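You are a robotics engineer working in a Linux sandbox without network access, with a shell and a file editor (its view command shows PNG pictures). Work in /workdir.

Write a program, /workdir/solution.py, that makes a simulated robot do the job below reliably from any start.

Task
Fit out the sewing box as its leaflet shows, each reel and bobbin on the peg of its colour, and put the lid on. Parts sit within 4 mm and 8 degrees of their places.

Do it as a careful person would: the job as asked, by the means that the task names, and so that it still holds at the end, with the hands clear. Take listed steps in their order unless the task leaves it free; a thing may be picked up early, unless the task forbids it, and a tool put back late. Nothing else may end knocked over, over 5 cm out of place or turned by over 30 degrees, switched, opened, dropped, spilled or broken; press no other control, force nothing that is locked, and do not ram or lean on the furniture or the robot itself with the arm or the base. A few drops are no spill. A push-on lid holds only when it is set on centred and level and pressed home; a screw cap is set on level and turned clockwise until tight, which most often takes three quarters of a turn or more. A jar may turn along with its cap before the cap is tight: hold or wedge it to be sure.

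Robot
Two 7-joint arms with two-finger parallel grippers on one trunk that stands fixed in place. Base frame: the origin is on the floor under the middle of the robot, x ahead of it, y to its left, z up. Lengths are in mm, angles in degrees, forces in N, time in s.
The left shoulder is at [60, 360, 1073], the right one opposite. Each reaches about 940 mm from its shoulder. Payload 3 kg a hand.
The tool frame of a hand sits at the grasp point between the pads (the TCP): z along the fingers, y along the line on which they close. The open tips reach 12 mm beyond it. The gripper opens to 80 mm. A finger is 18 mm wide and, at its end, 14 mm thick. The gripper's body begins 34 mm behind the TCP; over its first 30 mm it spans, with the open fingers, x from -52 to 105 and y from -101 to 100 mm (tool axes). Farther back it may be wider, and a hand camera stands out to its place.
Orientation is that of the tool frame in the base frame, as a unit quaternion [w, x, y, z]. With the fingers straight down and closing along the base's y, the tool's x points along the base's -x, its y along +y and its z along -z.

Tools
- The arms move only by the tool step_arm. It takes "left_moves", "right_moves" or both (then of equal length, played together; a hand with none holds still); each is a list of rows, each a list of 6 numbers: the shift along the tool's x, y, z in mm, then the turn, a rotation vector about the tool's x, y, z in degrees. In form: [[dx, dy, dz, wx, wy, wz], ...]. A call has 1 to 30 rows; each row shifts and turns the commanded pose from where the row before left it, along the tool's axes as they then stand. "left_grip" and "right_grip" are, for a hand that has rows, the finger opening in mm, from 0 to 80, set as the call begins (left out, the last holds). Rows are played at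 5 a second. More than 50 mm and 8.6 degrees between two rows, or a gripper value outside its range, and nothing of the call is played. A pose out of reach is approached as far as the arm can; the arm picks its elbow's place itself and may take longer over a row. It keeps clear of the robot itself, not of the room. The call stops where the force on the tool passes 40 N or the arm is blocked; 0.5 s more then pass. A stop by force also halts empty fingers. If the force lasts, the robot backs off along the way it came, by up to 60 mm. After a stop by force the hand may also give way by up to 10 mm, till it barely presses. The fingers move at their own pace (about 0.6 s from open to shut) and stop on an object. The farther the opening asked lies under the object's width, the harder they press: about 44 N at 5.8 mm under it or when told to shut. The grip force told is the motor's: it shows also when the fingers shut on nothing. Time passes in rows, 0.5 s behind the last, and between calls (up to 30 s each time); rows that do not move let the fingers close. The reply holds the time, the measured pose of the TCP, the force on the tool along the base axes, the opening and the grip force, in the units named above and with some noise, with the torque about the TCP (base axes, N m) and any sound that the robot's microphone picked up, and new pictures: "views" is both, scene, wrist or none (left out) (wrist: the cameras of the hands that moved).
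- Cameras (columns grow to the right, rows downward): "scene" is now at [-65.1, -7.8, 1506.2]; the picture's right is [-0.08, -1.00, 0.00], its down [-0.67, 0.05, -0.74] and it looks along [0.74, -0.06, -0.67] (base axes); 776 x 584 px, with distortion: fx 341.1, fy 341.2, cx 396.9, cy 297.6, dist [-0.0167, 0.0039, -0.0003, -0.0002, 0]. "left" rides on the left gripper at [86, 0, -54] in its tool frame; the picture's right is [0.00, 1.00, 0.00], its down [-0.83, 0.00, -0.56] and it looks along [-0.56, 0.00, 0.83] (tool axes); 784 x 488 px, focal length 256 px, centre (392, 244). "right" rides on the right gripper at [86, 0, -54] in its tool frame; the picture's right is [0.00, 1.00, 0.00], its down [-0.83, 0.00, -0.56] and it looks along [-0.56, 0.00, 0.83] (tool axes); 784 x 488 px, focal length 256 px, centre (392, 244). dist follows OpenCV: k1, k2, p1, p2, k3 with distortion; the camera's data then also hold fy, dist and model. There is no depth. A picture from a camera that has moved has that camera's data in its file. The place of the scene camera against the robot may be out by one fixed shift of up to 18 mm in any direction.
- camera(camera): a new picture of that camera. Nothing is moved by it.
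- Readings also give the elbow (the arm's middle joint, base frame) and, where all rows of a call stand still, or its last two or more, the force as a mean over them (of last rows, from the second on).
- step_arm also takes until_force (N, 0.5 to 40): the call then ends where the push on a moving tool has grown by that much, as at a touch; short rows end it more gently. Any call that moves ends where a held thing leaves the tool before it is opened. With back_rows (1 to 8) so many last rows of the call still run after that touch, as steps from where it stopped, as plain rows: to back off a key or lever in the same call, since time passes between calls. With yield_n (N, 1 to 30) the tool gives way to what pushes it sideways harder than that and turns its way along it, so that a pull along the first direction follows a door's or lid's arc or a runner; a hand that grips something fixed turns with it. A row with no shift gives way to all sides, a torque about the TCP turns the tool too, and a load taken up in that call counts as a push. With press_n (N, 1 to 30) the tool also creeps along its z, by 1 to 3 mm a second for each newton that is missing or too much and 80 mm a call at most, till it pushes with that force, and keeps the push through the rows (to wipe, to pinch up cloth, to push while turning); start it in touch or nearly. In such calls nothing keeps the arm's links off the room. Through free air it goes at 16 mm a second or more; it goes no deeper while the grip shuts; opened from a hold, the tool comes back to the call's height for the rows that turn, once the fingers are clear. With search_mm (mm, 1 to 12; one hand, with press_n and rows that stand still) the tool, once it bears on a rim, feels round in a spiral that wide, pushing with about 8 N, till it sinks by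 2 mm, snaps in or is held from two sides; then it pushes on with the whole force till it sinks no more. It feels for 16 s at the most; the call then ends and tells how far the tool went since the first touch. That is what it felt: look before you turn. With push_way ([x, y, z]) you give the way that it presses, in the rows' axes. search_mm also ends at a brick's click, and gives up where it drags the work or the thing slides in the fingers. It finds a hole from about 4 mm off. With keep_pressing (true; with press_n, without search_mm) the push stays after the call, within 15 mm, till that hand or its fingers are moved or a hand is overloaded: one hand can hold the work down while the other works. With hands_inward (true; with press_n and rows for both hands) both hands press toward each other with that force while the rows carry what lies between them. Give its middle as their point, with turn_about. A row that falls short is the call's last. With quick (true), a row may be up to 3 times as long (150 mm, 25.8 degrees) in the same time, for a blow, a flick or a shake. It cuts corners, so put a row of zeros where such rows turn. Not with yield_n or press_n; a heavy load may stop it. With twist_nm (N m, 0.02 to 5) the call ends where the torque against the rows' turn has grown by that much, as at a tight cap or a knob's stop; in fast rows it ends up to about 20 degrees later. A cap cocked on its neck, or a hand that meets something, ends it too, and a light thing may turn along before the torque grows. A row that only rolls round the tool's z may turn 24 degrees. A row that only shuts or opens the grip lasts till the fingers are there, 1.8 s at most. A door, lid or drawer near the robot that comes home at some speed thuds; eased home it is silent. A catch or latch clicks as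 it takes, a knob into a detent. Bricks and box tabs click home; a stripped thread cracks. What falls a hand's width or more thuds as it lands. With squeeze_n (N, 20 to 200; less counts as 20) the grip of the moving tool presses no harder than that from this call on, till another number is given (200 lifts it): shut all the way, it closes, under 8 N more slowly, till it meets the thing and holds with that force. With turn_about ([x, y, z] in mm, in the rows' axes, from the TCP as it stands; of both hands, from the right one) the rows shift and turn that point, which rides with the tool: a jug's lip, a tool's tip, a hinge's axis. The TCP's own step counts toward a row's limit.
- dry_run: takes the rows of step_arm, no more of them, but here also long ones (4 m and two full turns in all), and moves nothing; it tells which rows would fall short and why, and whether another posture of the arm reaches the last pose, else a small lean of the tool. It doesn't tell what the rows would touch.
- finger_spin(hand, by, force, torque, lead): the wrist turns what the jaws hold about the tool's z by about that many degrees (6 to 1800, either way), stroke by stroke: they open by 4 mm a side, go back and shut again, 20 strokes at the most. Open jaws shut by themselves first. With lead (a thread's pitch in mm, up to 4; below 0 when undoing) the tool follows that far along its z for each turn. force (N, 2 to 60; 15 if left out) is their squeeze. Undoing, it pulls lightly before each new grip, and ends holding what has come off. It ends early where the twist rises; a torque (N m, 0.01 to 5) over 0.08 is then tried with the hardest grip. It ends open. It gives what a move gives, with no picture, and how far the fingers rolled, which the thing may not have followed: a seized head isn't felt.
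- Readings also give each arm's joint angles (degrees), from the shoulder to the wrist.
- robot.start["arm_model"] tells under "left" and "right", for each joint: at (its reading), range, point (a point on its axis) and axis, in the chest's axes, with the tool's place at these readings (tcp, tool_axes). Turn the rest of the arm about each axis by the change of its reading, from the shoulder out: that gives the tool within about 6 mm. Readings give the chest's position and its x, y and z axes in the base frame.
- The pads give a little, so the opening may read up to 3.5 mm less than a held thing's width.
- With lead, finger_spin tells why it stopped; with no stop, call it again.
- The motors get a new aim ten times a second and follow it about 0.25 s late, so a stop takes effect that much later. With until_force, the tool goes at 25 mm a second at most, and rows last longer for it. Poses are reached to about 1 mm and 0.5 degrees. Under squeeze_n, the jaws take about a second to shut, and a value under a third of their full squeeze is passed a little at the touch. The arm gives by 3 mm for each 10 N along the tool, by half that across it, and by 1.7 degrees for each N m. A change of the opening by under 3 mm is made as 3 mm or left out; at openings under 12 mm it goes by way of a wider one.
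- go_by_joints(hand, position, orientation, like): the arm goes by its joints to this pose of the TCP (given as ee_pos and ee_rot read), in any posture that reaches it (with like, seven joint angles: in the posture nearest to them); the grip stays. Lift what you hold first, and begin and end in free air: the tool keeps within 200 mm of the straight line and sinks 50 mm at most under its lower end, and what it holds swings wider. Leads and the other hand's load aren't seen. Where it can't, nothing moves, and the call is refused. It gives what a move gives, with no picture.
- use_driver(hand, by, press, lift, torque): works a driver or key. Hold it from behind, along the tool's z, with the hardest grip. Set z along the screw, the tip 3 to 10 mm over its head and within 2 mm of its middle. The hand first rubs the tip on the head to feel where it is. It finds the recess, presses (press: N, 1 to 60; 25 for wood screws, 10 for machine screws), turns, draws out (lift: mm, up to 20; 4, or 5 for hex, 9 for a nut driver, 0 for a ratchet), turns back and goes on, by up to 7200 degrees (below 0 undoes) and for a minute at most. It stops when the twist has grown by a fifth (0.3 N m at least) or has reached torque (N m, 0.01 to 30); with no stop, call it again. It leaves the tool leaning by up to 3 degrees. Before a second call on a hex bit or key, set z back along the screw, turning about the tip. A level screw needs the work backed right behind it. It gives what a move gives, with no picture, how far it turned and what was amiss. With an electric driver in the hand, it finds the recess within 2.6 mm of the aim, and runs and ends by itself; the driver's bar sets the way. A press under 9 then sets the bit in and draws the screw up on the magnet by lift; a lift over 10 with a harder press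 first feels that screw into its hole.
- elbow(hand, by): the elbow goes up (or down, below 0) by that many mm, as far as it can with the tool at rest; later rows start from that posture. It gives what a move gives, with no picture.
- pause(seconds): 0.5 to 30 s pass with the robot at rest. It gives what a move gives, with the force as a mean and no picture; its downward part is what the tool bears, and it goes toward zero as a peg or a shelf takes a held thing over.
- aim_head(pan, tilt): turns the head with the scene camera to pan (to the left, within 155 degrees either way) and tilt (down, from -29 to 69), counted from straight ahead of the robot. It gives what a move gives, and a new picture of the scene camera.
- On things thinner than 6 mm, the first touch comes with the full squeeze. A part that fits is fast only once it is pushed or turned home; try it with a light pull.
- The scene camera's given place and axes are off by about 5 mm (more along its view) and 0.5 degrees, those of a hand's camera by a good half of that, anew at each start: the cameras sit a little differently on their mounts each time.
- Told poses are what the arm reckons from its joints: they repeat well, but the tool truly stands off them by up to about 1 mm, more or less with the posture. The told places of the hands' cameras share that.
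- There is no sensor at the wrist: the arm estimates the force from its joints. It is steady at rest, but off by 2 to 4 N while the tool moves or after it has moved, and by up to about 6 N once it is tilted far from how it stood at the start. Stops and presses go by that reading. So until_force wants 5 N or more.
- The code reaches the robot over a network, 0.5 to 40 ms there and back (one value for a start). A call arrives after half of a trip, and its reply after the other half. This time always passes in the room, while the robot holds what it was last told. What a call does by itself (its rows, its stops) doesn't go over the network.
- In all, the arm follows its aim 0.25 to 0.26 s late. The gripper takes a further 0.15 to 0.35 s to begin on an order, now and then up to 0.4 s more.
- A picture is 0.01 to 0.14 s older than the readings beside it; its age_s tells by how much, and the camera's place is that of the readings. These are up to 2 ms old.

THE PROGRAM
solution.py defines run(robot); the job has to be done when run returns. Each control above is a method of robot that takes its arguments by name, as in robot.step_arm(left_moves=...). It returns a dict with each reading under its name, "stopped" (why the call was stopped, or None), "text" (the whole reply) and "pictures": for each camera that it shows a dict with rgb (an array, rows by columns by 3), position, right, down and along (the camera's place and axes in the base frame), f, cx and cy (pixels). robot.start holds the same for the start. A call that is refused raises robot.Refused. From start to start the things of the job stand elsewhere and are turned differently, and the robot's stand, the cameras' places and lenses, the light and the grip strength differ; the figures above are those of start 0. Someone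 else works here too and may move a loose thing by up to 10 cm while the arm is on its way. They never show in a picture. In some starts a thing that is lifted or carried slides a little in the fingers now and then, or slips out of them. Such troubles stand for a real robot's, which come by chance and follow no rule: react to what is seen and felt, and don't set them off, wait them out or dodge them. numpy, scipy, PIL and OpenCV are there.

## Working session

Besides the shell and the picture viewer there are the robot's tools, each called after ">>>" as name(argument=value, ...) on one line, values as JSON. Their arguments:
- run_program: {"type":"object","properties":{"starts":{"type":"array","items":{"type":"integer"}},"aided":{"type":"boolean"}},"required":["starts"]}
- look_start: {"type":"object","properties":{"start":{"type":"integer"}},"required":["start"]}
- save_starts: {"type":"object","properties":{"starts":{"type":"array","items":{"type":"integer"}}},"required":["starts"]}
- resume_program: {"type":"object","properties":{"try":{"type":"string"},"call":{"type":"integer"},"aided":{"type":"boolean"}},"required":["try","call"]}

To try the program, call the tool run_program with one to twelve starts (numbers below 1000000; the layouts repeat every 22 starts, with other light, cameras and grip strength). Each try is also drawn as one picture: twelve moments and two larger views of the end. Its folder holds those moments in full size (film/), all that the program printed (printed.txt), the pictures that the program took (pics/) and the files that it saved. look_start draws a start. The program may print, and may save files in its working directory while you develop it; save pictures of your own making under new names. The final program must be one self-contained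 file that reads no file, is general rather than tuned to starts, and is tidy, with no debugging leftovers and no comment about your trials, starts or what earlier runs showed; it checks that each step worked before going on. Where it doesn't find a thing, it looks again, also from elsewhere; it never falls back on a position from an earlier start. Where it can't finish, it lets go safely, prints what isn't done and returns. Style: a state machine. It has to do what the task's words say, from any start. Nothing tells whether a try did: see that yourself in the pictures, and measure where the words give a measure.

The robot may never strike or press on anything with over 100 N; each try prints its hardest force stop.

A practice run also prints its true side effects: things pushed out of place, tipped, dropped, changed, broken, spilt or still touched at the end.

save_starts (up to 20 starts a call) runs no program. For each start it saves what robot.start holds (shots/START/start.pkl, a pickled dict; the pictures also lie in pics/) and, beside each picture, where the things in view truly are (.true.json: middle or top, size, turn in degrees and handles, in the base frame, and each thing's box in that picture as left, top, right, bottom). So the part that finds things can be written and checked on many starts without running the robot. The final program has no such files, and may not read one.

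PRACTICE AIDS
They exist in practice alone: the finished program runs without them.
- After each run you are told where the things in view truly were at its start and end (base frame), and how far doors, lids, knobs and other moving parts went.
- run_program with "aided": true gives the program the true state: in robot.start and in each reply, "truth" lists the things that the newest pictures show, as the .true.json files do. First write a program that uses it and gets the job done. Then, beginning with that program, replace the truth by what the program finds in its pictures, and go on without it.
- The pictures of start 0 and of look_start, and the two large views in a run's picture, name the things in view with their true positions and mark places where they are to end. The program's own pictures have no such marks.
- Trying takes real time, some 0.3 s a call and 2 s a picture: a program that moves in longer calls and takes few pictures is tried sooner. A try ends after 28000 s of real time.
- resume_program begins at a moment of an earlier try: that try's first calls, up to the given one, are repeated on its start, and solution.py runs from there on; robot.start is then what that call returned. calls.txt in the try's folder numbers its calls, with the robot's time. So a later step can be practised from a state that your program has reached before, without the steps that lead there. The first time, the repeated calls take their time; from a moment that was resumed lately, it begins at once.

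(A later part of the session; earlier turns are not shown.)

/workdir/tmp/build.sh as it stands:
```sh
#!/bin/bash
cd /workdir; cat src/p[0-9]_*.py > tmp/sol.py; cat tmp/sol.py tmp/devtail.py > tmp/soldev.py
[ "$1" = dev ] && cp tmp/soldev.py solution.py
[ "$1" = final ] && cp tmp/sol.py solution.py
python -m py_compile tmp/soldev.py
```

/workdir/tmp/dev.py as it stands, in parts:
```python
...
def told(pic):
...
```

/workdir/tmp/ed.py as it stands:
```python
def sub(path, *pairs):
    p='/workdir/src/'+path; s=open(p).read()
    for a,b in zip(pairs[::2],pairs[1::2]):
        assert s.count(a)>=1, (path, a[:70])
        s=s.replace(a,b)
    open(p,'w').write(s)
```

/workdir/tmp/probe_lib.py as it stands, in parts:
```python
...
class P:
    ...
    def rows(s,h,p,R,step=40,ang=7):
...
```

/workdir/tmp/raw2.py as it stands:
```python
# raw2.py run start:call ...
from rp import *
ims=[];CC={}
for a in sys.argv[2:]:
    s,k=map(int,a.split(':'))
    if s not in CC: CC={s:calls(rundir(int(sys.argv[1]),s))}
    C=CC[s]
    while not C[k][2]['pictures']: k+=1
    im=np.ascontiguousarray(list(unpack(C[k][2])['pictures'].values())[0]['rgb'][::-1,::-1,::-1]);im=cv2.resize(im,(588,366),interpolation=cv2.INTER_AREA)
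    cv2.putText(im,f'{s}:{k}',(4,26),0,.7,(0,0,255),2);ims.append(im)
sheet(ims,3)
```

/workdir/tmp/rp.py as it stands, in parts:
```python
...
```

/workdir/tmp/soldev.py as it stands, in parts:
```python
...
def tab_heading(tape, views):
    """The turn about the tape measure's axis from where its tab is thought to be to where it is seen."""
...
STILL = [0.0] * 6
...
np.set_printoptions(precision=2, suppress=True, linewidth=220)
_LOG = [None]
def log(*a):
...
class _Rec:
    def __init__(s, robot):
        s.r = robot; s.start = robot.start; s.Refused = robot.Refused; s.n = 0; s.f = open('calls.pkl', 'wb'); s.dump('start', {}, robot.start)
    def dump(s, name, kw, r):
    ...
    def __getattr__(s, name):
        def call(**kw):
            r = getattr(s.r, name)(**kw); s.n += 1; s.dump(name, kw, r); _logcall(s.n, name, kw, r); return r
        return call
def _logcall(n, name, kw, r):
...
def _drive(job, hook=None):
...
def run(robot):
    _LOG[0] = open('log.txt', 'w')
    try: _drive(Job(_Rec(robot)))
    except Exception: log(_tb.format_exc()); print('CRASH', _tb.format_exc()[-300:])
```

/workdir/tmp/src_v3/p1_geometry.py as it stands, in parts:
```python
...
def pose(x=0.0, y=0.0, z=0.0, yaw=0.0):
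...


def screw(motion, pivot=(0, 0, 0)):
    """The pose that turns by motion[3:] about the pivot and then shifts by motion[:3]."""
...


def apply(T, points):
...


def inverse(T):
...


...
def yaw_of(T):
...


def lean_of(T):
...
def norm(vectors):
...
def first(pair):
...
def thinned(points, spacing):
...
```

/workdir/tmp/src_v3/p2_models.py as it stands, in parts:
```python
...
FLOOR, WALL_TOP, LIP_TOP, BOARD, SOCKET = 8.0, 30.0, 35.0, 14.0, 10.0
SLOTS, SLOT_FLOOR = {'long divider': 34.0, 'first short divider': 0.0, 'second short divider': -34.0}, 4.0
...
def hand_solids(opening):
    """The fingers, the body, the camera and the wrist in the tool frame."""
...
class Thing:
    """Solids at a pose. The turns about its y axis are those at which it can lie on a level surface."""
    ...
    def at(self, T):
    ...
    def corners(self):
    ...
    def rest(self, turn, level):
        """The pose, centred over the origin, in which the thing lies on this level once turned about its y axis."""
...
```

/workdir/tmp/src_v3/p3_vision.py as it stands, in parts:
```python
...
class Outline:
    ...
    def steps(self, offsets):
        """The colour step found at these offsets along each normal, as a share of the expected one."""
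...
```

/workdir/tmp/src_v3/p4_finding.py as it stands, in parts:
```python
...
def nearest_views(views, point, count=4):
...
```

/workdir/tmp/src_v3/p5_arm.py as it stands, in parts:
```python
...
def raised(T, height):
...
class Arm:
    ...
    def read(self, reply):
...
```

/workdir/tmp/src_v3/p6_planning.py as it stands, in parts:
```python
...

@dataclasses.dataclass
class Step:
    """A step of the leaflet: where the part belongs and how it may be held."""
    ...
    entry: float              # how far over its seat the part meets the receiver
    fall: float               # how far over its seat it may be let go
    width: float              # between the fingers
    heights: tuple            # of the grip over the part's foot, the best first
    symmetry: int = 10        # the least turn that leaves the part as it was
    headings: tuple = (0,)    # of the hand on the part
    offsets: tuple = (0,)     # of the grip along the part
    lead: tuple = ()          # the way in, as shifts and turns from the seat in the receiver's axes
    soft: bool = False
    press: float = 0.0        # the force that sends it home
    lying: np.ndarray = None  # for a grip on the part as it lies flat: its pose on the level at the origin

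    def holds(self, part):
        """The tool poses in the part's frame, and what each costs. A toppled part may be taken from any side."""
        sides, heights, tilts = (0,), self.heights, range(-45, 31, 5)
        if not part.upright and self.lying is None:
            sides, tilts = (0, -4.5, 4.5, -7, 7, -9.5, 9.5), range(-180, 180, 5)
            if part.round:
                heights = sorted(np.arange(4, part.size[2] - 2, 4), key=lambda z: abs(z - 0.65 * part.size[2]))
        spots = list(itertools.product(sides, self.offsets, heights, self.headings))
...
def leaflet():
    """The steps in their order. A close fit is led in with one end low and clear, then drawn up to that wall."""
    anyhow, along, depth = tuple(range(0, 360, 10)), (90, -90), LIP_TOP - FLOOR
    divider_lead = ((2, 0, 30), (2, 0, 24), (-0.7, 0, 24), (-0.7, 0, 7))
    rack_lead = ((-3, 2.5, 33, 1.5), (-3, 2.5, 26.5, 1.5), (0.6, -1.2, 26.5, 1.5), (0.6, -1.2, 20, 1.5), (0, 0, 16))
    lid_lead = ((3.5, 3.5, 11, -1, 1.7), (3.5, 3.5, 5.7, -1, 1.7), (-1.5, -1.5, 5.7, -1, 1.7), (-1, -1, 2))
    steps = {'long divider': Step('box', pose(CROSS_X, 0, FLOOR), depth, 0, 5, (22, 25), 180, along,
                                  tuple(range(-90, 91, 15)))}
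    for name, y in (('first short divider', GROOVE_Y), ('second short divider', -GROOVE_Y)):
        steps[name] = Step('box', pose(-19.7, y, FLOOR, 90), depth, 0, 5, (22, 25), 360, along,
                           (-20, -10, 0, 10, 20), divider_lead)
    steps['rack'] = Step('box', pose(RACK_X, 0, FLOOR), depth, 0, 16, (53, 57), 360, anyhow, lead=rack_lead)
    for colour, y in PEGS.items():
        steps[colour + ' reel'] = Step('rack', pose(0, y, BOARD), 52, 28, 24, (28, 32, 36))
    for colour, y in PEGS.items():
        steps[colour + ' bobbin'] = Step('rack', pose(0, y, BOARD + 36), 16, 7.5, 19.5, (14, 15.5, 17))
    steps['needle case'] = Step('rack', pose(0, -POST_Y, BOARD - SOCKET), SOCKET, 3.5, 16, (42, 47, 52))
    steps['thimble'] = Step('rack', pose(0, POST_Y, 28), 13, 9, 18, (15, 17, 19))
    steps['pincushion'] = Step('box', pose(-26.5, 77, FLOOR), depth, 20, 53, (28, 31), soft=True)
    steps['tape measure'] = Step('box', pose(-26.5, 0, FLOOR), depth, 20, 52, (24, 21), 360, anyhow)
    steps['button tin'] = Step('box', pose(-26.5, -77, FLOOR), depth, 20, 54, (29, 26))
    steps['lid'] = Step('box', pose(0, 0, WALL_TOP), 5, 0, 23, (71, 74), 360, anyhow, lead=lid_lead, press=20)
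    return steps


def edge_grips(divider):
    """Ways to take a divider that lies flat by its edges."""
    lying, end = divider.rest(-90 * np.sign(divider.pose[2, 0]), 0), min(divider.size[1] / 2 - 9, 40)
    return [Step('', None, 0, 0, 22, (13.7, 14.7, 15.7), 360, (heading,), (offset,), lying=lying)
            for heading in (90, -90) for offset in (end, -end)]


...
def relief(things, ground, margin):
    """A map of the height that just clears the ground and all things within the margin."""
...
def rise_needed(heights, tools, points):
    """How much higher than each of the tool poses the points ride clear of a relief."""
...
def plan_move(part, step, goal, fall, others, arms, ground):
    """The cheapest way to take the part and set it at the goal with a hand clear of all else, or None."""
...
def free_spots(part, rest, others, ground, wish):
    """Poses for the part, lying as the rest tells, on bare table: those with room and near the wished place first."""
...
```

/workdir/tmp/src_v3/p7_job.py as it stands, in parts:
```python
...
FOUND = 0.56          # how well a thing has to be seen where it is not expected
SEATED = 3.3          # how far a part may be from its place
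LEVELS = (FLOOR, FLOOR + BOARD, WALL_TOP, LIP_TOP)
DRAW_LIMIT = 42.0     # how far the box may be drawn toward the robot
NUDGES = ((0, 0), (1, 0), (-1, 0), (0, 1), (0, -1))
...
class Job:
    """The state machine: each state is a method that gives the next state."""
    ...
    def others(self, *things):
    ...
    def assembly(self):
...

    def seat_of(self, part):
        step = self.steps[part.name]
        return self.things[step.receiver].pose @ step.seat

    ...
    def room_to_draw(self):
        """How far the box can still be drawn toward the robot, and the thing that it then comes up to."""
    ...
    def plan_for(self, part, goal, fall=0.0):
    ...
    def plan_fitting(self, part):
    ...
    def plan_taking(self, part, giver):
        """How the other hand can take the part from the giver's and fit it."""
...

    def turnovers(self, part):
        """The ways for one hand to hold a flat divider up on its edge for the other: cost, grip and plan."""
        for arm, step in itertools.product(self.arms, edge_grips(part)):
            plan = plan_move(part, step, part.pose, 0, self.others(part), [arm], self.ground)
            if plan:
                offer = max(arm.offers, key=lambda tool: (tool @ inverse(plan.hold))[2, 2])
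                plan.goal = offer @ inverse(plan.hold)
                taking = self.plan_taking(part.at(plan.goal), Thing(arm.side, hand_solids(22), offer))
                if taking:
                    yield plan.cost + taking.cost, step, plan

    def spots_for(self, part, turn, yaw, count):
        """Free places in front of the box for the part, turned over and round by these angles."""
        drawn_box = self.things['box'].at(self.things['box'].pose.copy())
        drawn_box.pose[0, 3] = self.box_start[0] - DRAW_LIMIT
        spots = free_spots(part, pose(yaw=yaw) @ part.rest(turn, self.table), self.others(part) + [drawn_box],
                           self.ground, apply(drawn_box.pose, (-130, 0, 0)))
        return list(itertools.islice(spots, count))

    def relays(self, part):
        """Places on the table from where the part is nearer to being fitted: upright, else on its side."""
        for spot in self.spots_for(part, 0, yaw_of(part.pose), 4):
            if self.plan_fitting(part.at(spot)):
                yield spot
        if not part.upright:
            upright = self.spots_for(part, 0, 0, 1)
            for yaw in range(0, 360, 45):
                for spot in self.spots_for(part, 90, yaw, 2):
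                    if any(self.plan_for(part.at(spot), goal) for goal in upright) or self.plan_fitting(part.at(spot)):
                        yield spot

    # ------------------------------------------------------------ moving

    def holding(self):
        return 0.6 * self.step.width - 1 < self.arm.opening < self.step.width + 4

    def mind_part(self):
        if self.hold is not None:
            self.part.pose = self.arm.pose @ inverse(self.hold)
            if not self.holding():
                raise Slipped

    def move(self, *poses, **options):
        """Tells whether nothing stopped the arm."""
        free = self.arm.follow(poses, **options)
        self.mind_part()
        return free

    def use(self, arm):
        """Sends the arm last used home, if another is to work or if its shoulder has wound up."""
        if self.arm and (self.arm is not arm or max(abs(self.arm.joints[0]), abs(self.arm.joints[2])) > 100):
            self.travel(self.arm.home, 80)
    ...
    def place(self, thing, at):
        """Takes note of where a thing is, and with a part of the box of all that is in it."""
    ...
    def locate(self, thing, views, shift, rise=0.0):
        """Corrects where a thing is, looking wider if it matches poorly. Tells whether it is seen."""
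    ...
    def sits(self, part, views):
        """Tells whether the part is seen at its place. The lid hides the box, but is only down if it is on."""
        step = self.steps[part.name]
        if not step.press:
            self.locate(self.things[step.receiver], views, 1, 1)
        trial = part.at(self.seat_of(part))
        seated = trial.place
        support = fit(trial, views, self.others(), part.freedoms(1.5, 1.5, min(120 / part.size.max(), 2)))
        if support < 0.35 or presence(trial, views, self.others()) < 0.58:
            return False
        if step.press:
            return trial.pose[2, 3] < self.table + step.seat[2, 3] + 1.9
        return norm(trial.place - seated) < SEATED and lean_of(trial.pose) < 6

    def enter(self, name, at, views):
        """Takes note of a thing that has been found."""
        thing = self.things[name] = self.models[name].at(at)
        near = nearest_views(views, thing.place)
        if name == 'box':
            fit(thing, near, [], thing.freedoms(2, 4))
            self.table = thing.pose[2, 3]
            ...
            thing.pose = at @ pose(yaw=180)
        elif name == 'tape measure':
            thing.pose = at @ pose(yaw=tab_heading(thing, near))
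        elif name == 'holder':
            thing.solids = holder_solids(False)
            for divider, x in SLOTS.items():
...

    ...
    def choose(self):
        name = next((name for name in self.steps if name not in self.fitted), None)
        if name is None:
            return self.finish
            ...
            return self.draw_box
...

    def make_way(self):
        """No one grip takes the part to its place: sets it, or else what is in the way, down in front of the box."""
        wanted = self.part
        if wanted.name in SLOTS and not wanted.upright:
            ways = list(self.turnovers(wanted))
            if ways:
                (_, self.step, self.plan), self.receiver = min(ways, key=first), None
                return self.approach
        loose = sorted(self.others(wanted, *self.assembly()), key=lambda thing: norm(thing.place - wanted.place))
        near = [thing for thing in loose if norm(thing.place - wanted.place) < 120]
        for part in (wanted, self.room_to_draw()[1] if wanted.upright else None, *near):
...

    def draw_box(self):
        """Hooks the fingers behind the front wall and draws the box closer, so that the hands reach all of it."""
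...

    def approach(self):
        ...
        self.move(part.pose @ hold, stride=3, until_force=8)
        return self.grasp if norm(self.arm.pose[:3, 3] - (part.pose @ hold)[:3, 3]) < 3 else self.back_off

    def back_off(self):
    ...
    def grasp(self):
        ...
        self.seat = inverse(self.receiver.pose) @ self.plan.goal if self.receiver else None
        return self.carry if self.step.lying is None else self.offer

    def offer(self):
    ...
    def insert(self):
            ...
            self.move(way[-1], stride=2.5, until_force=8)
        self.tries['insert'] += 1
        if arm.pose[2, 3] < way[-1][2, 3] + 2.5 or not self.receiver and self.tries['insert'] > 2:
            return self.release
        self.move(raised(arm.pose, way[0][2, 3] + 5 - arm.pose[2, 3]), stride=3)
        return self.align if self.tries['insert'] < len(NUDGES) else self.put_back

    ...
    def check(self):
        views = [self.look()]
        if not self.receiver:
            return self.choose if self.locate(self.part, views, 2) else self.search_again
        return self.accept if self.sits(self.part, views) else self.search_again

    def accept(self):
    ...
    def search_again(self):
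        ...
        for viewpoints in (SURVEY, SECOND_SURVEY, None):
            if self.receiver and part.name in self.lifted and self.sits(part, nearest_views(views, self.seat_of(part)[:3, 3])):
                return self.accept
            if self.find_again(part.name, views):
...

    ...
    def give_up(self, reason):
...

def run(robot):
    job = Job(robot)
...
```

```bash
cd /workdir/tmp; python - <<'E'
from ed import sub
sub('p6_planning.py',
'''    lying: np.ndarray = None  # for a grip on the part as it lies flat: its pose on the level at the origin
''','''    lying: np.ndarray = None  # for a grip on the part just as it lies: its pose on the level at the origin
''',
'''    anyhow, along, depth = tuple(range(0, 360, 10)), (90, -90), LIP_TOP - FLOOR
''','''    depth = LIP_TOP - FLOOR
''',
'''anyhow''','''ANYHOW''',
'''(22, 25), 180, along,''','''(22, 25), 180, ALONG,''',
'''(22, 25), 360, along,''','''(22, 25), 360, ALONG,''',
'''@dataclasses.dataclass
class Step:''','''ANYHOW, ALONG = tuple(range(0, 360, 10)), (90, -90)


@dataclasses.dataclass
class Step:''',
'''def edge_grips(divider):
    """Ways to take a divider that lies flat by its edges."""
    lying, end = divider.rest(-90 * np.sign(divider.pose[2, 0]), 0), min(divider.size[1] / 2 - 9, 40)
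    return [Step('', None, 0, 0, 22, (13.7, 14.7, 15.7), 360, (heading,), (offset,), lying=lying)
            for heading in (90, -90) for offset in (end, -end)]
''','''def edge_grip(divider, headings, offsets):
    """The way to take a divider that lies flat by its edges."""
    lying = divider.rest(-90 * np.sign(divider.pose[2, 0]), 0)
    return Step('', None, 0, 0, 22, (13.7, 14.7, 15.7), 360, headings, offsets, lying=lying)


def fingertips(part):
    """The way to set the fingertips on top of a part, to drag it along."""
    lying = pose(*-part.place[:2], -part.corners()[:, 2].max()) @ part.pose
    return Step('', None, 0, 0, 0, (16,), 360, ANYHOW, lying=lying)
''')
s=open('/workdir/src/p6_planning.py').read()
s+='''

def roomier(part, others, ground):
    """Poses to which the part can be dragged in a straight line to gain room, the best first."""
    points = thinned(apply(part.pose, part.skin) * (1, 1, 0), 2.0)
    free = relief(others, ground, 0) < part.corners()[:, 2].min() + 6
    room = cv2.distanceTransform(free.astype(np.uint8), cv2.DIST_L2, 5)
    drags = []
    for heading in range(0, 360, 15):
        shifts = np.array([pose(*apply(pose(yaw=heading), (length, 0, 0))) for length in range(0, 61, 4)])
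        rooms = np.minimum(-rise_needed(-room, shifts, points), 30)
        for count, (shift, before, after) in enumerate(zip(shifts[1:], rooms, rooms[1:])):
            if after < min(before, 3) or count > 2 and after == 0:
                break
            if after > rooms[0] + 3:
                drags.append((0.5 * count - after, shift @ part.pose))
    return [goal for _, goal in sorted(drags, key=first)[:5]]
'''
open('/workdir/src/p6_planning.py','w').write(s)

s=open('/workdir/src/p7_job.py').read()
a=s.index("    def turnovers(self, part):");b=s.index("    # ------------------------------------------------------------ moving")
s=s[:a]+'''    def spots_for(self, part, turn, yaw, count):
        """Free places in front of the box for the part, turned over and round by these angles."""
        drawn_box = self.things['box'].at(self.things['box'].pose.copy())
        drawn_box.pose[0, 3] = self.box_start[0] - DRAW_LIMIT
        spots = free_spots(part, pose(yaw=yaw) @ part.rest(turn, self.table), self.others(part) + [drawn_box],
                           self.ground, apply(drawn_box.pose, (-130, 0, 0)))
        return list(itertools.islice(spots, count))

    def moves(self, part, step, goals):
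        plans = (plan_move(part, step, goal, 0, self.others(part), self.arms, self.ground) for goal in goals)
        return ((part, step, plan) for plan in plans if plan)

    def set_asides(self, part):
        return self.moves(part, self.steps[part.name], self.spots_for(part, 0, yaw_of(part.pose), 4))

    def turnovers(self, part):
        """The moves in which one hand holds a flat divider up on its edge for the other, the best first."""
        end, moves = min(part.size[1] / 2 - 9, 40), []
        for arm, heading, offset in itertools.product(self.arms, ALONG, (end, -end)):
            step = edge_grip(part, (heading,), (offset,))
            plan = plan_move(part, step, part.pose, 0, self.others(part), [arm], self.ground)
            if plan:
                offer = max(arm.offers, key=lambda tool: (tool @ inverse(plan.hold))[2, 2])
                plan.goal = offer @ inverse(plan.hold)
                taking = self.plan_taking(part.at(plan.goal), Thing(arm.side, hand_solids(22), offer))
                if taking:
                    moves.append((plan.cost + taking.cost, (part, step, plan)))
        return [move for _, move in sorted(moves, key=first)]

    def relays(self, part):
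        """Moves to places on the table from where the part is nearer to being fitted: upright, else on its side."""
        step = self.steps[part.name]
        if part.name in SLOTS and not part.upright:
            turn, end = -90 * np.sign(part.pose[2, 0]), int(min(part.size[1] / 2 - 9, 70))
            spots = (spot for yaw in (0, 180, 90, -90) for spot in self.spots_for(part, turn, yaw, 2))
            yield from self.turnovers(part)
            yield from self.moves(part, edge_grip(part, ALONG, tuple(range(-end, end + 1, 7))),
                                  (spot for spot in spots if self.turnovers(part.at(spot))))
            return
        spots = self.spots_for(part, 0, yaw_of(part.pose), 4)
        yield from self.moves(part, step, (spot for spot in spots if self.plan_fitting(part.at(spot))))
        if not part.upright:
            spots = (spot for yaw in range(0, 360, 45) for spot in self.spots_for(part, 90, yaw, 2))
            upright = self.spots_for(part, 0, 0, 1)
            yield from self.moves(part, step, (spot for spot in spots if any(self.moves(part.at(spot), step, upright))
                                               or self.plan_fitting(part.at(spot))))

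    def remedies(self, part):
        """Moves that may help where no one grip takes the part to its place, each as thing, step and plan."""
        step, seat, blocker = self.steps[part.name], self.seat_of(part), self.room_to_draw()[1]
        loose = [thing for thing in self.others(part, *self.assembly())
                 if thing.name in self.steps and not self.tries[thing.name, part.name]]
        if step.loose and part.upright and norm(part.pose[:3, 3] - seat[:3, 3]) < 20:
            turn = yaw_of(seat @ inverse(part.pose)) * (step.symmetry == 360)
            goal = screw([*(seat - part.pose)[:2, 3], 0, 0, 0, turn], part.pose[:3, 3]) @ part.pose
            yield from self.moves(part, fingertips(part), [goal])
        if part.name in SLOTS and part.upright and blocker in loose:
            yield from self.set_asides(blocker)
        yield from self.relays(part)
        if part.upright and blocker in loose:
            yield from self.set_asides(blocker)
        yield from self.moves(part, fingertips(part), roomier(part, self.others(part), self.ground))
        for thing in sorted(loose, key=lambda thing: norm(thing.place - part.place)):
            if norm(thing.place - part.place) < 120 and thing.name not in SLOTS:
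                yield from self.set_asides(thing)

'''+s[b:]
a=s.index("    def make_way(self):");b=s.index("    def draw_box(self):")
s=s[:a]+'''    def make_way(self):
        """No one grip takes the part to its place: first moves it, or what is in its way."""
        wanted = self.part
        for self.part, self.step, self.plan in self.remedies(wanted):
            self.tries[self.part.name, wanted.name] += 1
            self.receiver = None
            return self.approach
        return self.give_up(f'no grip takes the {wanted.name} to its place')

'''+s[b:]
open('/workdir/src/p7_job.py','w').write(s)
sub('p6_planning.py',
'''    soft: bool = False
''','''    loose: bool = False       # nothing holds it in its place
    soft: bool = False
''',
'(28, 31), soft=True)','(28, 31), loose=True, soft=True)',
'(24, 21), 360, ANYHOW)','(24, 21), 360, ANYHOW, loose=True)',
'(29, 26))','(29, 26), loose=True)')
sub('p7_job.py',
'''        return self.grasp if norm(self.arm.pose[:3, 3] - (part.pose @ hold)[:3, 3]) < 3 else self.back_off
''','''        if norm(self.arm.pose[:3, 3] - (part.pose @ hold)[:3, 3]) > 3:
            return self.back_off
        return self.grasp if self.step.width else self.drag

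    def drag(self):
        """Presses on the part and draws it along."""
        arm, part, goal = self.arm, self.part, self.plan.goal
        self.move(raised(arm.pose, -10), stride=1, until_force=5)
        self.move(goal @ inverse(self.plan.start) @ arm.pose, stride=1.5, press_n=5)
        arm.aim = arm.pose.copy()
        self.move(raised(arm.pose, 20), stride=4)
        self.move(raised(arm.pose, 60), opening=80)
        part.pose = goal
        return self.check
''',
'''        return self.carry if self.step.lying is None else self.offer
''','''        return self.offer if self.plan.goal[2, 3] > self.table + 150 else self.carry
''',
'''        if not self.receiver:
            return self.choose if self.locate(self.part, views, 2) else self.search_again
        return self.accept if self.sits(self.part, views) else self.search_again
''','''        if norm(self.part.place - self.part.at(self.seat_of(self.part)).place) < 20:
            return self.accept if self.sits(self.part, views) else self.search_again
        return self.choose if self.locate(self.part, views, 2) else self.search_again
''',
'''            if self.receiver and part.name in self.lifted and self.sits(part, nearest_views(views, self.seat_of(part)[:3, 3])):
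''','''            if self.due(part) and self.sits(part, nearest_views(views, self.seat_of(part)[:3, 3])):
''',
'''    def seat_of(self, part):''','''    def next_step(self):
        return next((name for name in self.steps if name not in self.fitted), None)

    def due(self, part):
        """Tells whether the part can have got to its place."""
        return part.name == self.next_step() and part.name in self.lifted

    def seat_of(self, part):''',
'''        name = next((name for name in self.steps if name not in self.fitted), None)
        if name is None:''','''        name = self.next_step()
        if name is None:''',
'''        return norm(trial.place - seated) < SEATED and lean_of(trial.pose) < 6
''','''        if step.loose and self.tries[part.name] < 3 and norm((trial.place - seated)[:2]) > CENTRED:
            return False
        return norm(trial.place - seated) < SEATED and lean_of(trial.pose) < 6
''',
'''SEATED = 3.3          # how far a part may be from its place
''','''SEATED = 3.3          # how far a part may be from its place
CENTRED = 2.1         # how far a loose part may be from it without being moved again
''',
'''        self.tries['insert'] += 1
        if arm.pose[2, 3] < way[-1][2, 3] + 2.5 or not self.receiver and self.tries['insert'] > 2:
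''','''        self.tries['insert'] += 1
        shortfall = arm.pose[2, 3] - way[-1][2, 3]
        if shortfall < 2.4 + 0.4 * self.tries['insert'] or not self.receiver and self.tries['insert'] > 2:
''',
)
E
grep -n "def plan_for" -A3 ../src/p7_job.py; grep -n "plan_for" ../src/p7_job.py
```

```text
76:    def plan_for(self, part, goal, fall=0.0):
77-        return plan_move(part, self.steps[part.name], goal, fall, self.others(part), self.arms, self.ground)
78-
79-    def plan_fitting(self, part):
76:    def plan_for(self, part, goal, fall=0.0):
80:        return self.plan_for(part, self.seat_of(part), self.steps[part.name].fall)
```

```bash
cd /workdir/tmp; python - <<'E'
from ed import sub
sub('p7_job.py',
'''    def plan_for(self, part, goal, fall=0.0):
        return plan_move(part, self.steps[part.name], goal, fall, self.others(part), self.arms, self.ground)

    def plan_fitting(self, part):
        return self.plan_for(part, self.seat_of(part), self.steps[part.name].fall)
''','''    def plan_fitting(self, part):
        step = self.steps[part.name]
        return plan_move(part, step, self.seat_of(part), step.fall, self.others(part), self.arms, self.ground)
''',
'''        self.move(goal @ inverse(self.plan.start) @ arm.pose, stride=1.5, press_n=5)
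''','''        self.move(*[arm.aim] * 8, goal @ inverse(self.plan.start) @ arm.aim, stride=1.5, press_n=5)
''',
'''        thing = self.things[name] = self.models[name].at(at)
''','''        known = self.things.get(name)
        thing = self.things[name] = self.models[name].at(at)
''',
'''        elif name == 'tape measure':
            thing.pose = at @ pose(yaw=tab_heading(thing, near))
''','''        elif name == 'tape measure':
            thing.pose = at @ pose(yaw=yaw_of(inverse(at) @ known.pose) if known else 0)
            thing.pose = thing.pose @ pose(yaw=tab_heading(thing, near))
''')
s=open('devtail.py').read()
s=s.replace('''            r = getattr(s.r, name)(**kw); s.n += 1; s.dump(name, kw, r); _logcall(s.n, name, kw, r); return r
''','''            h = 'left' if 'left_moves' in kw else 'right'; rows = kw.get(h + '_moves', [])
            if s.armed and name == 'step_arm' and len(rows) >= 9 and 'until_force' not in kw:
                k = int(s.dice.integers(2, len(rows) - 1)); w, s.armed = s.armed, 0
                s.r.step_arm(**{h + '_moves': rows[:k]})
                s.r.step_arm(**{h + '_moves': (rows[k:k + 1] + [STILL] * 2), h + '_grip': min(w + 8, 80)})
                r = dict(s.r.step_arm(**{h + '_moves': [STILL] * 5, h + '_grip': 0})); r['stopped'] = 'STAGED: the held thing left the tool'
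            else: r = getattr(s.r, name)(**kw)
            s.n += 1; s.dump(name, kw, r); _logcall(s.n, name, kw, r)
            for t in r.get('truth', []) if s.watch else []:
                if s.watch in t['name'] and t.get('tilt') and str(t) not in s.told: s.told.add(str(t)); log('    TRUTH', t['name'], t['centre'], t['yaw'], 'tilt', t['tilt'])
            return r
''')
s=s.replace("s.n = 0; s.f =","s.n = 0; s.armed = 0; s.watch = None; s.told = set(); s.dice = np.random.default_rng(int(robot.start['pictures']['scene']['rgb'].sum()) + _CFG.get('seed', 0)); s.f =")
s=s.replace("    try: _drive(Job(_Rec(robot)))","    try: _drive(Job(_Rec(robot)), _stage if _CFG else None)")
s=s.replace("def run(robot):",'''_DROPPED = set()
def _stage(job, state):
    rec = job.arms[0].robot
    if state == 'choose' and _CFG.get('last') in job.fitted + list(_SKIPPED): job.steps = {k: v for k, v in job.steps.items() if k in job.fitted}
    if state == 'carry' and job.receiver and job.part.name not in _DROPPED and any(w in job.part.name for w in _CFG.get('drop', ())):
        _DROPPED.add(job.part.name); rec.armed = job.step.width; rec.watch = job.part.name.split()[-1]
    if state == 'align': rec.armed = 0
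    if state == 'insert' and job.receiver and job.step.loose and _CFG.get('off') and job.part.name not in _DROPPED:
        _DROPPED.add(job.part.name); d = rec.dice.uniform(-6, 6, 2); job.seat = pose(*d) @ job.seat @ pose(yaw=rec.dice.uniform(-25, 25)); log('    STAGED offset', d)
_SKIPPED = set()
_give_up = Job.give_up
def _give_up2(self, reason):
    name = self.next_step(); log('FAILED', name, reason)
    if not _CFG or name is None or self.extent is None or name in ('rack', 'long divider') or self.hold is not None or self.offered: return _give_up(self, reason)
    gone = {name, name.replace('reel', 'bobbin')}; _SKIPPED.update(gone)
    self.steps = {k: v for k, v in self.steps.items() if k not in gone}
    return self.choose
Job.give_up = _give_up2
def run(robot):''')
s=s.replace("_LOG = [None]","_CFG = {}\n_LOG = [None]")
open('devtail.py','w').write(s)
s=open('build.sh').read()
s=s.replace('[ "$1" = dev ] && cp tmp/soldev.py solution.py','[ "$1" = dev ] && sed "s/^_CFG = {}/_CFG = dict($2)/" tmp/soldev.py > solution.py')
open('build.sh','w').write(s)
E
./build.sh; (python plansim.py 0 1 2 3 4 5 6 7 8 9 10 > d1.log & python plansim.py 11 12 13 14 15 16 17 18 19 20 21 > d2.log; wait); cat d1.log d2.log | grep -o "^[0-9]* \|RELAY [^ ]*\|FAIL\|Error.*" | tr '\n' ' '; (python t4.py 1 0 5 10 > d1.log & python t4.py 2 15 20 3 > d2.log; wait); cat d1.log d2.log
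```

```text
0  1  2  3  RELAY p:r7/-35/-35^17 4  5  RELAY p:r5/10/10^16 6  7  RELAY p:r5/-20/-20^17 8  9  10  RELAY p:r6/-25/-25^17 11  12  13  14  15  16  17  18  19  20  21  0 long divider [615. 101. 742.] gap 3 approach long divider left 4 [-13.   0.] [-11.2 -40.   11. ] True 2.0s
0 first short divider [640. 256. 742.] gap 5 approach first short divider left 3 [-130.   -0.] [18.5  0.  11. ] True 5.0s
0 second short divider [619. 136. 742.] gap 10 approach second short divider right 4 [-176.   -0.] [-11.2 -35.   11. ] True 0.2s
5 long divider [710. 123. 742.] gap 4 approach long divider left 13 [-90.  -0.] [-11.2   7.   11. ] True 4.0s
5 first short divider [636. 144. 742.] gap 11 approach first short divider left 9 [161.   0.] [ 11.2 -35.   11. ] True 0.8s
5 second short divider [688. 146. 742.] gap 12 approach second short divider left 1 [-10.  -0.] [-18.5  -0.   11. ] True 2.3s
10 long divider [704. -10. 742.] gap 3 approach rack left 0 [-76. -10.] [ 0.  0. 53.] False 3.3s
Stopped, no grip takes the first short divider to its place. Not done: first short divider, second short divider, rack, red reel, yellow reel, green reel, blue reel, red bobbin, yellow bobbin, green bobbin, blue bobbin, needle case, thimble, pincushion, tape measure, button tin, lid.
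10 first short divider [754. 245. 742.] gap 7 finish first short divider 2.4s
Stopped, no grip takes the second short divider to its place. Not done: second short divider, rack, red reel, yellow reel, green reel, blue reel, red bobbin, yellow bobbin, green bobbin, blue bobbin, needle case, thimble, pincushion, tape measure, button tin, lid.
10 second short divider [784. 240. 742.] gap 22 finish second short divider 2.4s
15 long divider [611.  35. 742.] gap 23 approach long divider left 4 [-33.   0.] [-11.2  40.   11. ] True 2.3s
15 first short divider [630.  84. 742.] gap 22 approach first short divider left 3 [-29.   0.] [ 11.2 -35.   11. ] True 0.3s
15 second short divider [685. 146. 742.] gap 3 approach second short divider left 1 [160.   0.] [18.5  0.  11. ] True 4.0s
20 long divider [603.  42. 742.] gap 13 approach long divider left 10 [-86.  10.] [ 13.2 -40.   11. ] True 1.3s
20 first short divider [622. -32. 742.] gap 17 approach first short divider right 1 [20.  0.] [18.5  0.  11. ] True 4.1s
20 second short divider [630.  15. 742.] gap 8 approach second short divider right 1 [170.   0.] [18.5 -0.  11. ] True 2.8s
3 long divider [608. 167. 742.] gap 35 approach long divider left 4 [12.  0.] [-11.2 -40.   11. ] True 1.5s
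3 first short divider [720. 257. 743.] gap 20 approach first short divider left 1 [-10.   0.] [-18.5  -0.   11. ] True 2.5s
3 second short divider [671. 150. 742.] gap 11 approach second short divider left 21 [-11.   0.] [ 11.2 -35.   11. ] True 0.2s
```

```bash
cd /workdir/tmp; python - <<'E'
from ed import sub
sub('p6_planning.py',"0, 0, 0, (16,), 360, ANYHOW, lying=lying)","0, 0, 0, (16, 19), 360, ANYHOW, lying=lying)")
E
./build.sh dev "drop=('divider','rack'),last='rack'"; grep -n "^_CFG" ../solution.py; free -m
```

```text
1636:_CFG = dict(drop=('divider','rack'),last='rack')
               total        used        free      shared  buff/cache   available
Mem:            3984         354        3243          13         616        3630
Swap:              0           0           0
```

>>> run_program(starts=[53,54,55,56,57,58], aided=true)

```text
start 53: the program ran to its end; ended at 121 s after 52 calls; force stops 0; side effects: none; picture: runs/018_start53/film.png
truly, at the start (base frame, mm): long divider middle [681.0, 236.0, 755.0], turned -111.0 degrees; short divider middle [618.0, 261.0, 755.0], turned -111.0 degrees; short divider middle [649.0, 248.0, 755.0], turned -111.0 degrees; peg rack middle [630.0, -5.0, 773.0], turned -101.0 degrees; cotton reel middle [590.0, -236.0, 758.0], turned 74.0 degrees; plastic bobbin middle [683.0, -313.0, 746.0], turned 80.0 degrees; cotton reel middle [691.0, -170.0, 758.0], turned 94.0 degrees; plastic bobbin middle [592.0, -362.0, 746.0], turned 76.0 degrees; cotton reel middle [773.0, -391.0, 758.0], turned 67.0 degrees; plastic bobbin middle [592.0, -153.0, 746.0], turned 57.0 degrees; cotton reel middle [682.0, -257.0, 758.0], turned 115.0 degrees; plastic bobbin middle [577.0, -309.0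, 746.0], turned 88.0 degrees; brass thimble middle [844.0, -292.0, 751.0], turned 121.0 degrees; needle case middle [738.0, -298.0, 768.0], turned 94.0 degrees; felt pincushion middle [941.0, -303.0, 758.0], turned -65.0 degrees; round tape measure middle [773.0, -222.0, 750.0], turned -109.0 degrees
truly, at the end (base frame, mm): long divider middle [774.0, -2.0, 773.0], turned 101.0 degrees; short divider middle [618.0, 261.0, 755.0], turned -111.0 degrees; short divider middle [649.0, 248.0, 755.0], turned -111.0 degrees; peg rack middle [630.0, -5.0, 773.0], turned -101.0 degrees; cotton reel middle [590.0, -236.0, 758.0], turned 74.0 degrees; plastic bobbin middle [683.0, -313.0, 746.0], turned 80.0 degrees; cotton reel middle [691.0, -170.0, 758.0], turned 94.0 degrees; plastic bobbin middle [592.0, -362.0, 746.0], turned 76.0 degrees; cotton reel middle [773.0, -391.0, 758.0], turned 67.0 degrees; plastic bobbin middle [592.0, -153.0, 746.0], turned 57.0 degrees; cotton reel middle [682.0, -257.0, 758.0], turned 115.0 degrees; plastic bobbin middle [577.0, -309.0, 746.0], turned 88.0 degrees; brass thimble middle [844.0, -292.0, 751.0], turned 121.0 degrees; needle case middle [738.0, -298.0, 768.0], turned 94.0 degrees; felt pincushion middle [941.0, -303.0, 758.0], turned -65.0 degrees; round tape measure middle [773.0, -222.0, 750.0], turned -109.0 degrees
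Stopped, no grip takes the long divider to its place. Not done: long divider, first short divider, second short divider, rack, red reel, yellow reel, green reel, blue reel, red bobbin, yellow bobbin, green bobbin, blue bobbin, needle case, thimble, pincushion, tape measure, button tin, lid.

start 54: the program ran to its end; ended at 116 s after 52 calls; force stops 0; side effects: none; picture: runs/018_start54/film.png
truly, at the start (base frame, mm): long divider middle [653.0, 240.0, 755.0], turned -96.0 degrees; short divider middle [585.0, 247.0, 755.0], turned -96.0 degrees; short divider middle [619.0, 244.0, 755.0], turned -96.0 degrees; peg rack middle [660.0, -24.0, 773.0], turned -86.0 degrees; cotton reel middle [695.0, -298.0, 758.0], turned 112.0 degrees; plastic bobbin middle [654.0, -244.0, 746.0], turned 66.0 degrees; cotton reel middle [699.0, -171.0, 758.0], turned 101.0 degrees; plastic bobbin middle [579.0, -357.0, 746.0], turned 85.0 degrees; cotton reel middle [699.0, -373.0, 758.0], turned 99.0 degrees; plastic bobbin middle [710.0, -237.0, 746.0], turned 118.0 degrees; cotton reel middle [584.0, -125.0, 758.0], turned 80.0 degrees; plastic bobbin middle [581.0, -254.0, 746.0], turned 99.0 degrees; brass thimble middle [783.0, -280.0, 751.0], turned 125.0 degrees; needle case middle [797.0, -339.0, 768.0], turned 65.0 degrees; felt pincushion middle [899.0, -297.0, 758.0], turned -120.0 degrees; round tape measure middle [791.0, -195.0, 750.0], turned -111.0 degrees
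truly, at the end (base frame, mm): long divider middle [735.0, 157.0, 804.0], turned -157.0 degrees; short divider middle [585.0, 247.0, 755.0], turned -96.0 degrees; short divider middle [619.0, 244.0, 755.0], turned -96.0 degrees; peg rack middle [660.0, -24.0, 773.0], turned -86.0 degrees; cotton reel middle [695.0, -298.0, 758.0], turned 112.0 degrees; plastic bobbin middle [654.0, -244.0, 746.0], turned 66.0 degrees; cotton reel middle [699.0, -171.0, 758.0], turned 101.0 degrees; plastic bobbin middle [579.0, -357.0, 746.0], turned 85.0 degrees; cotton reel middle [699.0, -373.0, 758.0], turned 99.0 degrees; plastic bobbin middle [710.0, -237.0, 746.0], turned 118.0 degrees; cotton reel middle [584.0, -125.0, 758.0], turned 80.0 degrees; plastic bobbin middle [581.0, -254.0, 746.0], turned 99.0 degrees; brass thimble middle [783.0, -280.0, 751.0], turned 125.0 degrees; needle case middle [797.0, -339.0, 768.0], turned 65.0 degrees; felt pincushion middle [899.0, -297.0, 758.0], turned -120.0 degrees; round tape measure middle [791.0, -195.0, 750.0], turned -111.0 degrees
Stopped, no grip takes the long divider to its place. Not done: long divider, first short divider, second short divider, rack, red reel, yellow reel, green reel, blue reel, red bobbin, yellow bobbin, green bobbin, blue bobbin, needle case, thimble, pincushion, tape measure, button tin, lid.

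start 55: the program ran to its end; ended at 811 s after 392 calls; force stops 0; side effects: none; picture: runs/018_start55/film.png
truly, at the start (base frame, mm): long divider middle [681.0, 267.0, 755.0], turned -103.0 degrees; short divider middle [615.0, 283.0, 755.0], turned -103.0 degrees; short divider middle [648.0, 275.0, 755.0], turned -103.0 degrees; peg rack middle [638.0, 23.0, 773.0], turned -83.0 degrees; cotton reel middle [703.0, -289.0, 758.0], turned 110.0 degrees; plastic bobbin middle [594.0, -259.0, 746.0], turned 105.0 degrees; cotton reel middle [659.0, -146.0, 758.0], turned 92.0 degrees; plastic bobbin middle [729.0, -429.0, 746.0], turned 79.0 degrees; cotton reel middle [719.0, -384.0, 758.0], turned 117.0 degrees; plastic bobbin middle [613.0, -214.0, 746.0], turned 124.0 degrees; cotton reel middle [583.0, -170.0, 758.0], turned 93.0 degrees; plastic bobbin middle [706.0, -338.0, 746.0], turned 54.0 degrees; brass thimble middle [689.0, -228.0, 751.0], turned 66.0 degrees; needle case middle [807.0, -371.0, 768.0], turned 57.0 degrees; felt pincushion middle [869.0, -320.0, 758.0], turned -78.0 degrees; round tape measure middle [797.0, -207.0, 750.0], turned -98.0 degrees
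truly, at the end (base frame, mm): long divider middle [777.0, -10.0, 759.0], turned -90.0 degrees; short divider middle [630.0, 238.0, 753.0], turned -134.0 degrees; short divider middle [595.0, -64.0, 742.0], turned -90.0 degrees; peg rack middle [809.0, -10.0, 781.0], turned -90.0 degrees; cotton reel middle [703.0, -289.0, 758.0], turned 110.0 degrees; plastic bobbin middle [594.0, -259.0, 746.0], turned 105.0 degrees; cotton reel middle [659.0, -146.0, 758.0], turned 92.0 degrees; plastic bobbin middle [729.0, -429.0, 746.0], turned 79.0 degrees; cotton reel middle [719.0, -384.0, 758.0], turned 117.0 degrees; plastic bobbin middle [613.0, -214.0, 746.0], turned 124.0 degrees; cotton reel middle [583.0, -170.0, 758.0], turned 93.0 degrees; plastic bobbin middle [706.0, -338.0, 746.0], turned 54.0 degrees; brass thimble middle [689.0, -228.0, 751.0], turned 66.0 degrees; needle case middle [807.0, -371.0, 768.0], turned 57.0 degrees; felt pincushion middle [869.0, -320.0, 758.0], turned -78.0 degrees; round tape measure middle [797.0, -207.0, 750.0], turned -98.0 degrees

start 56: the program ran to its end; ended at 109 s after 50 calls; force stops 0; side effects: none; picture: runs/018_start56/film.png
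truly, at the start (base frame, mm): long divider middle [658.0, 279.0, 755.0], turned -118.0 degrees; short divider middle [597.0, 311.0, 755.0], turned -118.0 degrees; short divider middle [628.0, 295.0, 755.0], turned -118.0 degrees; peg rack middle [673.0, 50.0, 773.0], turned -85.0 degrees; cotton reel middle [684.0, -285.0, 758.0], turned 60.0 degrees; plastic bobbin middle [619.0, -232.0, 746.0], turned 68.0 degrees; cotton reel middle [630.0, -116.0, 758.0], turned 82.0 degrees; plastic bobbin middle [677.0, -366.0, 746.0], turned 95.0 degrees; cotton reel middle [736.0, -326.0, 758.0], turned 62.0 degrees; plastic bobbin middle [665.0, -188.0, 746.0], turned 91.0 degrees; cotton reel middle [710.0, -204.0, 758.0], turned 60.0 degrees; plastic bobbin middle [620.0, -180.0, 746.0], turned 120.0 degrees; brass thimble middle [818.0, -328.0, 751.0], turned 101.0 degrees; needle case middle [767.0, -378.0, 768.0], turned 65.0 degrees; felt pincushion middle [881.0, -339.0, 758.0], turned -114.0 degrees; round tape measure middle [794.0, -201.0, 750.0], turned -117.0 degrees
truly, at the end (base frame, mm): long divider middle [781.0, 14.0, 774.0], turned -93.0 degrees; short divider middle [597.0, 311.0, 755.0], turned -118.0 degrees; short divider middle [628.0, 295.0, 755.0], turned -118.0 degrees; peg rack middle [673.0, 50.0, 773.0], turned -85.0 degrees; cotton reel middle [684.0, -285.0, 758.0], turned 60.0 degrees; plastic bobbin middle [619.0, -232.0, 746.0], turned 68.0 degrees; cotton reel middle [630.0, -116.0, 758.0], turned 82.0 degrees; plastic bobbin middle [677.0, -366.0, 746.0], turned 95.0 degrees; cotton reel middle [736.0, -326.0, 758.0], turned 62.0 degrees; plastic bobbin middle [665.0, -188.0, 746.0], turned 91.0 degrees; cotton reel middle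 [710.0, -204.0, 758.0], turned 60.0 degrees; plastic bobbin middle [620.0, -180.0, 746.0], turned 120.0 degrees; brass thimble middle [818.0, -328.0, 751.0], turned 101.0 degrees; needle case middle [767.0, -378.0, 768.0], turned 65.0 degrees; felt pincushion middle [881.0, -339.0, 758.0], turned -114.0 degrees; round tape measure middle [794.0, -201.0, 750.0], turned -117.0 degrees
Stopped, no grip takes the long divider to its place. Not done: long divider, first short divider, second short divider, rack, red reel, yellow reel, green reel, blue reel, red bobbin, yellow bobbin, green bobbin, blue bobbin, needle case, thimble, pincushion, tape measure, button tin, lid.

start 57: the program ran to its end; ended at 846 s after 411 calls; force stops 0; side effects: none; picture: runs/018_start57/film.png
truly, at the start (base frame, mm): long divider middle [656.0, 287.0, 755.0], turned -53.0 degrees; short divider middle [602.0, 246.0, 755.0], turned -53.0 degrees; short divider middle [629.0, 266.0, 755.0], turned -53.0 degrees; peg rack middle [680.0, -34.0, 773.0], turned -88.0 degrees; cotton reel middle [719.0, -286.0, 758.0], turned 68.0 degrees; plastic bobbin middle [690.0, -215.0, 746.0], turned 60.0 degrees; cotton reel middle [620.0, -56.0, 758.0], turned 58.0 degrees; plastic bobbin middle [583.0, -263.0, 746.0], turned 91.0 degrees; cotton reel middle [815.0, -397.0, 758.0], turned 66.0 degrees; plastic bobbin middle [595.0, -118.0, 746.0], turned 105.0 degrees; cotton reel middle [585.0, -191.0, 758.0], turned 99.0 degrees; plastic bobbin middle [751.0, -380.0, 746.0], turned 73.0 degrees; brass thimble middle [810.0, -291.0, 751.0], turned 124.0 degrees; needle case middle [724.0, -331.0, 768.0], turned 98.0 degrees; felt pincushion middle [880.0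, -307.0, 758.0], turned -120.0 degrees; round tape measure middle [761.0, -202.0, 750.0], turned -70.0 degrees
truly, at the end (base frame, mm): long divider middle [777.0, -11.0, 759.0], turned -89.0 degrees; short divider middle [582.0, 26.0, 742.0], turned -90.0 degrees; short divider middle [656.0, 194.0, 751.0], turned -51.0 degrees; peg rack middle [807.0, -10.0, 781.0], turned -89.0 degrees; cotton reel middle [719.0, -286.0, 758.0], turned 68.0 degrees; plastic bobbin middle [690.0, -215.0, 746.0], turned 60.0 degrees; cotton reel middle [620.0, -56.0, 758.0], turned 58.0 degrees; plastic bobbin middle [583.0, -263.0, 746.0], turned 91.0 degrees; cotton reel middle [815.0, -397.0, 758.0], turned 66.0 degrees; plastic bobbin middle [595.0, -118.0, 746.0], turned 105.0 degrees; cotton reel middle [585.0, -191.0, 758.0], turned 99.0 degrees; plastic bobbin middle [751.0, -380.0, 746.0], turned 73.0 degrees; brass thimble middle [810.0, -291.0, 751.0], turned 124.0 degrees; needle case middle [724.0, -331.0, 768.0], turned 98.0 degrees; felt pincushion middle [880.0, -307.0, 758.0], turned -120.0 degrees; round tape measure middle [761.0, -202.0, 750.0], turned -70.0 degrees

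start 58: the program ran to its end; ended at 201 s after 97 calls; force stops 0; side effects: none; picture: runs/018_start58/film.png
truly, at the start (base frame, mm): long divider middle [657.0, 299.0, 755.0], turned -83.0 degrees; short divider middle [589.0, 290.0, 755.0], turned -83.0 degrees; short divider middle [623.0, 295.0, 755.0], turned -83.0 degrees; peg rack middle [670.0, -40.0, 773.0], turned -85.0 degrees; cotton reel middle [688.0, -285.0, 758.0], turned 100.0 degrees; plastic bobbin middle [606.0, -242.0, 746.0], turned 100.0 degrees; cotton reel middle [695.0, -181.0, 758.0], turned 93.0 degrees; plastic bobbin middle [764.0, -434.0, 746.0], turned 60.0 degrees; cotton reel middle [686.0, -343.0, 758.0], turned 51.0 degrees; plastic bobbin middle [603.0, -172.0, 746.0], turned 99.0 degrees; cotton reel middle [704.0, -241.0, 758.0], turned 89.0 degrees; plastic bobbin middle [762.0, -278.0, 746.0], turned 98.0 degrees; brass thimble middle [782.0, -334.0, 751.0], turned 60.0 degrees; needle case middle [820.0, -393.0, 768.0], turned 106.0 degrees; felt pincushion middle [865.0, -317.0, 758.0], turned -79.0 degrees; round tape measure middle [792.0, -204.0, 750.0], turned -109.0 degrees
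truly, at the end (base frame, mm): long divider middle [645.0, 287.0, 753.0], turned -84.0 degrees; short divider middle [589.0, 290.0, 755.0], turned -84.0 degrees; short divider middle [623.0, 293.0, 755.0], turned -84.0 degrees; peg rack middle [623.0, -11.0, 773.0], turned -85.0 degrees; cotton reel middle [688.0, -285.0, 758.0], turned 100.0 degrees; plastic bobbin middle [606.0, -242.0, 746.0], turned 100.0 degrees; cotton reel middle [695.0, -181.0, 758.0], turned 93.0 degrees; plastic bobbin middle [764.0, -434.0, 746.0], turned 60.0 degrees; cotton reel middle [686.0, -343.0, 758.0], turned 51.0 degrees; plastic bobbin middle [603.0, -172.0, 746.0], turned 99.0 degrees; cotton reel middle [704.0, -241.0, 758.0], turned 89.0 degrees; plastic bobbin middle [762.0, -278.0, 746.0], turned 98.0 degrees; brass thimble middle [782.0, -334.0, 751.0], turned 60.0 degrees; needle case middle [820.0, -393.0, 768.0], turned 106.0 degrees; felt pincushion middle [865.0, -317.0, 758.0], turned -79.0 degrees; round tape measure middle [792.0, -204.0, 750.0], turned -109.0 degrees
Stopped, no grip takes the long divider to its place. Not done: long divider, first short divider, second short divider, rack, red reel, yellow reel, green reel, blue reel, red bobbin, yellow bobbin, green bobbin, blue bobbin, needle case, thimble, pincushion, tape measure, button tin, lid.
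```

```bash
cd /workdir/tmp; cat > ev.sh <<'E'
#!/bin/bash
# ev.sh run start [from-pattern [nlines]] : events
grep "STATE \(search\|make_way\|accept\|put_back\|offer\|lay_down\|drag\|retreat\|back_off\)\|plan \|    search .* (0,\? \|    search .* ()\|STAGED\|left the tool\|TRUTH\|FAILED\|OUT_OF\|Error\|SLIDE" /workdir/runs/$1_start$2/log.txt | awk '/STAGED|left the tool/{on=1} on' | awk '/TRUTH/{if(t==$2$3)next; t=$2$3} /STATE/{t=""} {print}' | sed "s/array//; s/  */ /g; s/\[ /[/g; s/ \]/]/g; s/ F \[.*STOP/ /; s/STATE //; s/: the held.*//; s/fall 0.0 //" | awk -v p="${3:-.}" '$0~p{on=1} on' | head -${4:-60} | cut -c1-125
E
chmod +x ev.sh; for s in 53 54 56 58; do echo == $s; ./ev.sh 018 $s; done; python raw2.py 018 53:46 54:46 56:44 58:88 58:92 58:90
```

```text
== 53
 #42 l 30 t99 [769.1, 31.2, 836.1]  STAGED
 TRUTH long divider [774.0, -2.0, 773.0] 101.0 tilt 7
back_off long divider
search_again long divider
 search long divider () (([858. , 0.4, 742.8]), 180, 90) 0.82 2s
make_way long divider
FAILED long divider no grip takes the long divider to its place
== 54
 #42 l 30 t96 [693.9, 139.6, 833.5]  STAGED
back_off long divider
search_again long divider
 search long divider () (([858. , -24.7, 743.2]), -180, 90) 0.91 2s
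make_way long divider
FAILED long divider no grip takes the long divider to its place
== 56
 #40 r 21 t87 [784.6, -54.4, 835.2]  STAGED
 TRUTH long divider [781.0, 14.0, 774.0] -93.0 tilt 8
back_off long divider
search_again long divider
 search long divider () (([876.2, -5. , 742.8]), 179, 90) 0.91 2s
make_way long divider
FAILED long divider no grip takes the long divider to its place
== 58
 #42 l 19 t95 [742.6, 169.4, 831.9]  STAGED
 TRUTH long divider [743.0, 93.0, 788.0] -89.0 tilt 16
retreat long divider
 TRUTH long divider [743.0, 92.0, 837.0] -89.0 tilt 16
put_back long divider
 TRUTH long divider [743.0, 92.0, 852.0] -89.0 tilt 16
 SLIDE [-0.17 -2.81 -15.66 -5.67 -0.01 0.23] 0.71 > 0.71
search_again long divider
 search long divider () (([650.6, 289.7, 740.4]), 7, 0) 0.71 2s
 search long divider ((8.0, 22.0, 30.0, 35.0), (0, 90)) (([866.9, 269.2, 777.9]), 175, 90) 0.43 9s
make_way long divider
 plan right cost 0.0 pick [75.32 -10.] 630 place [75.32 -10.] 605 hold [0. 0. 53.] open 26 to [622.82 -10.23 739.44]
make_way long divider
FAILED long divider no grip takes the long divider to its place
```

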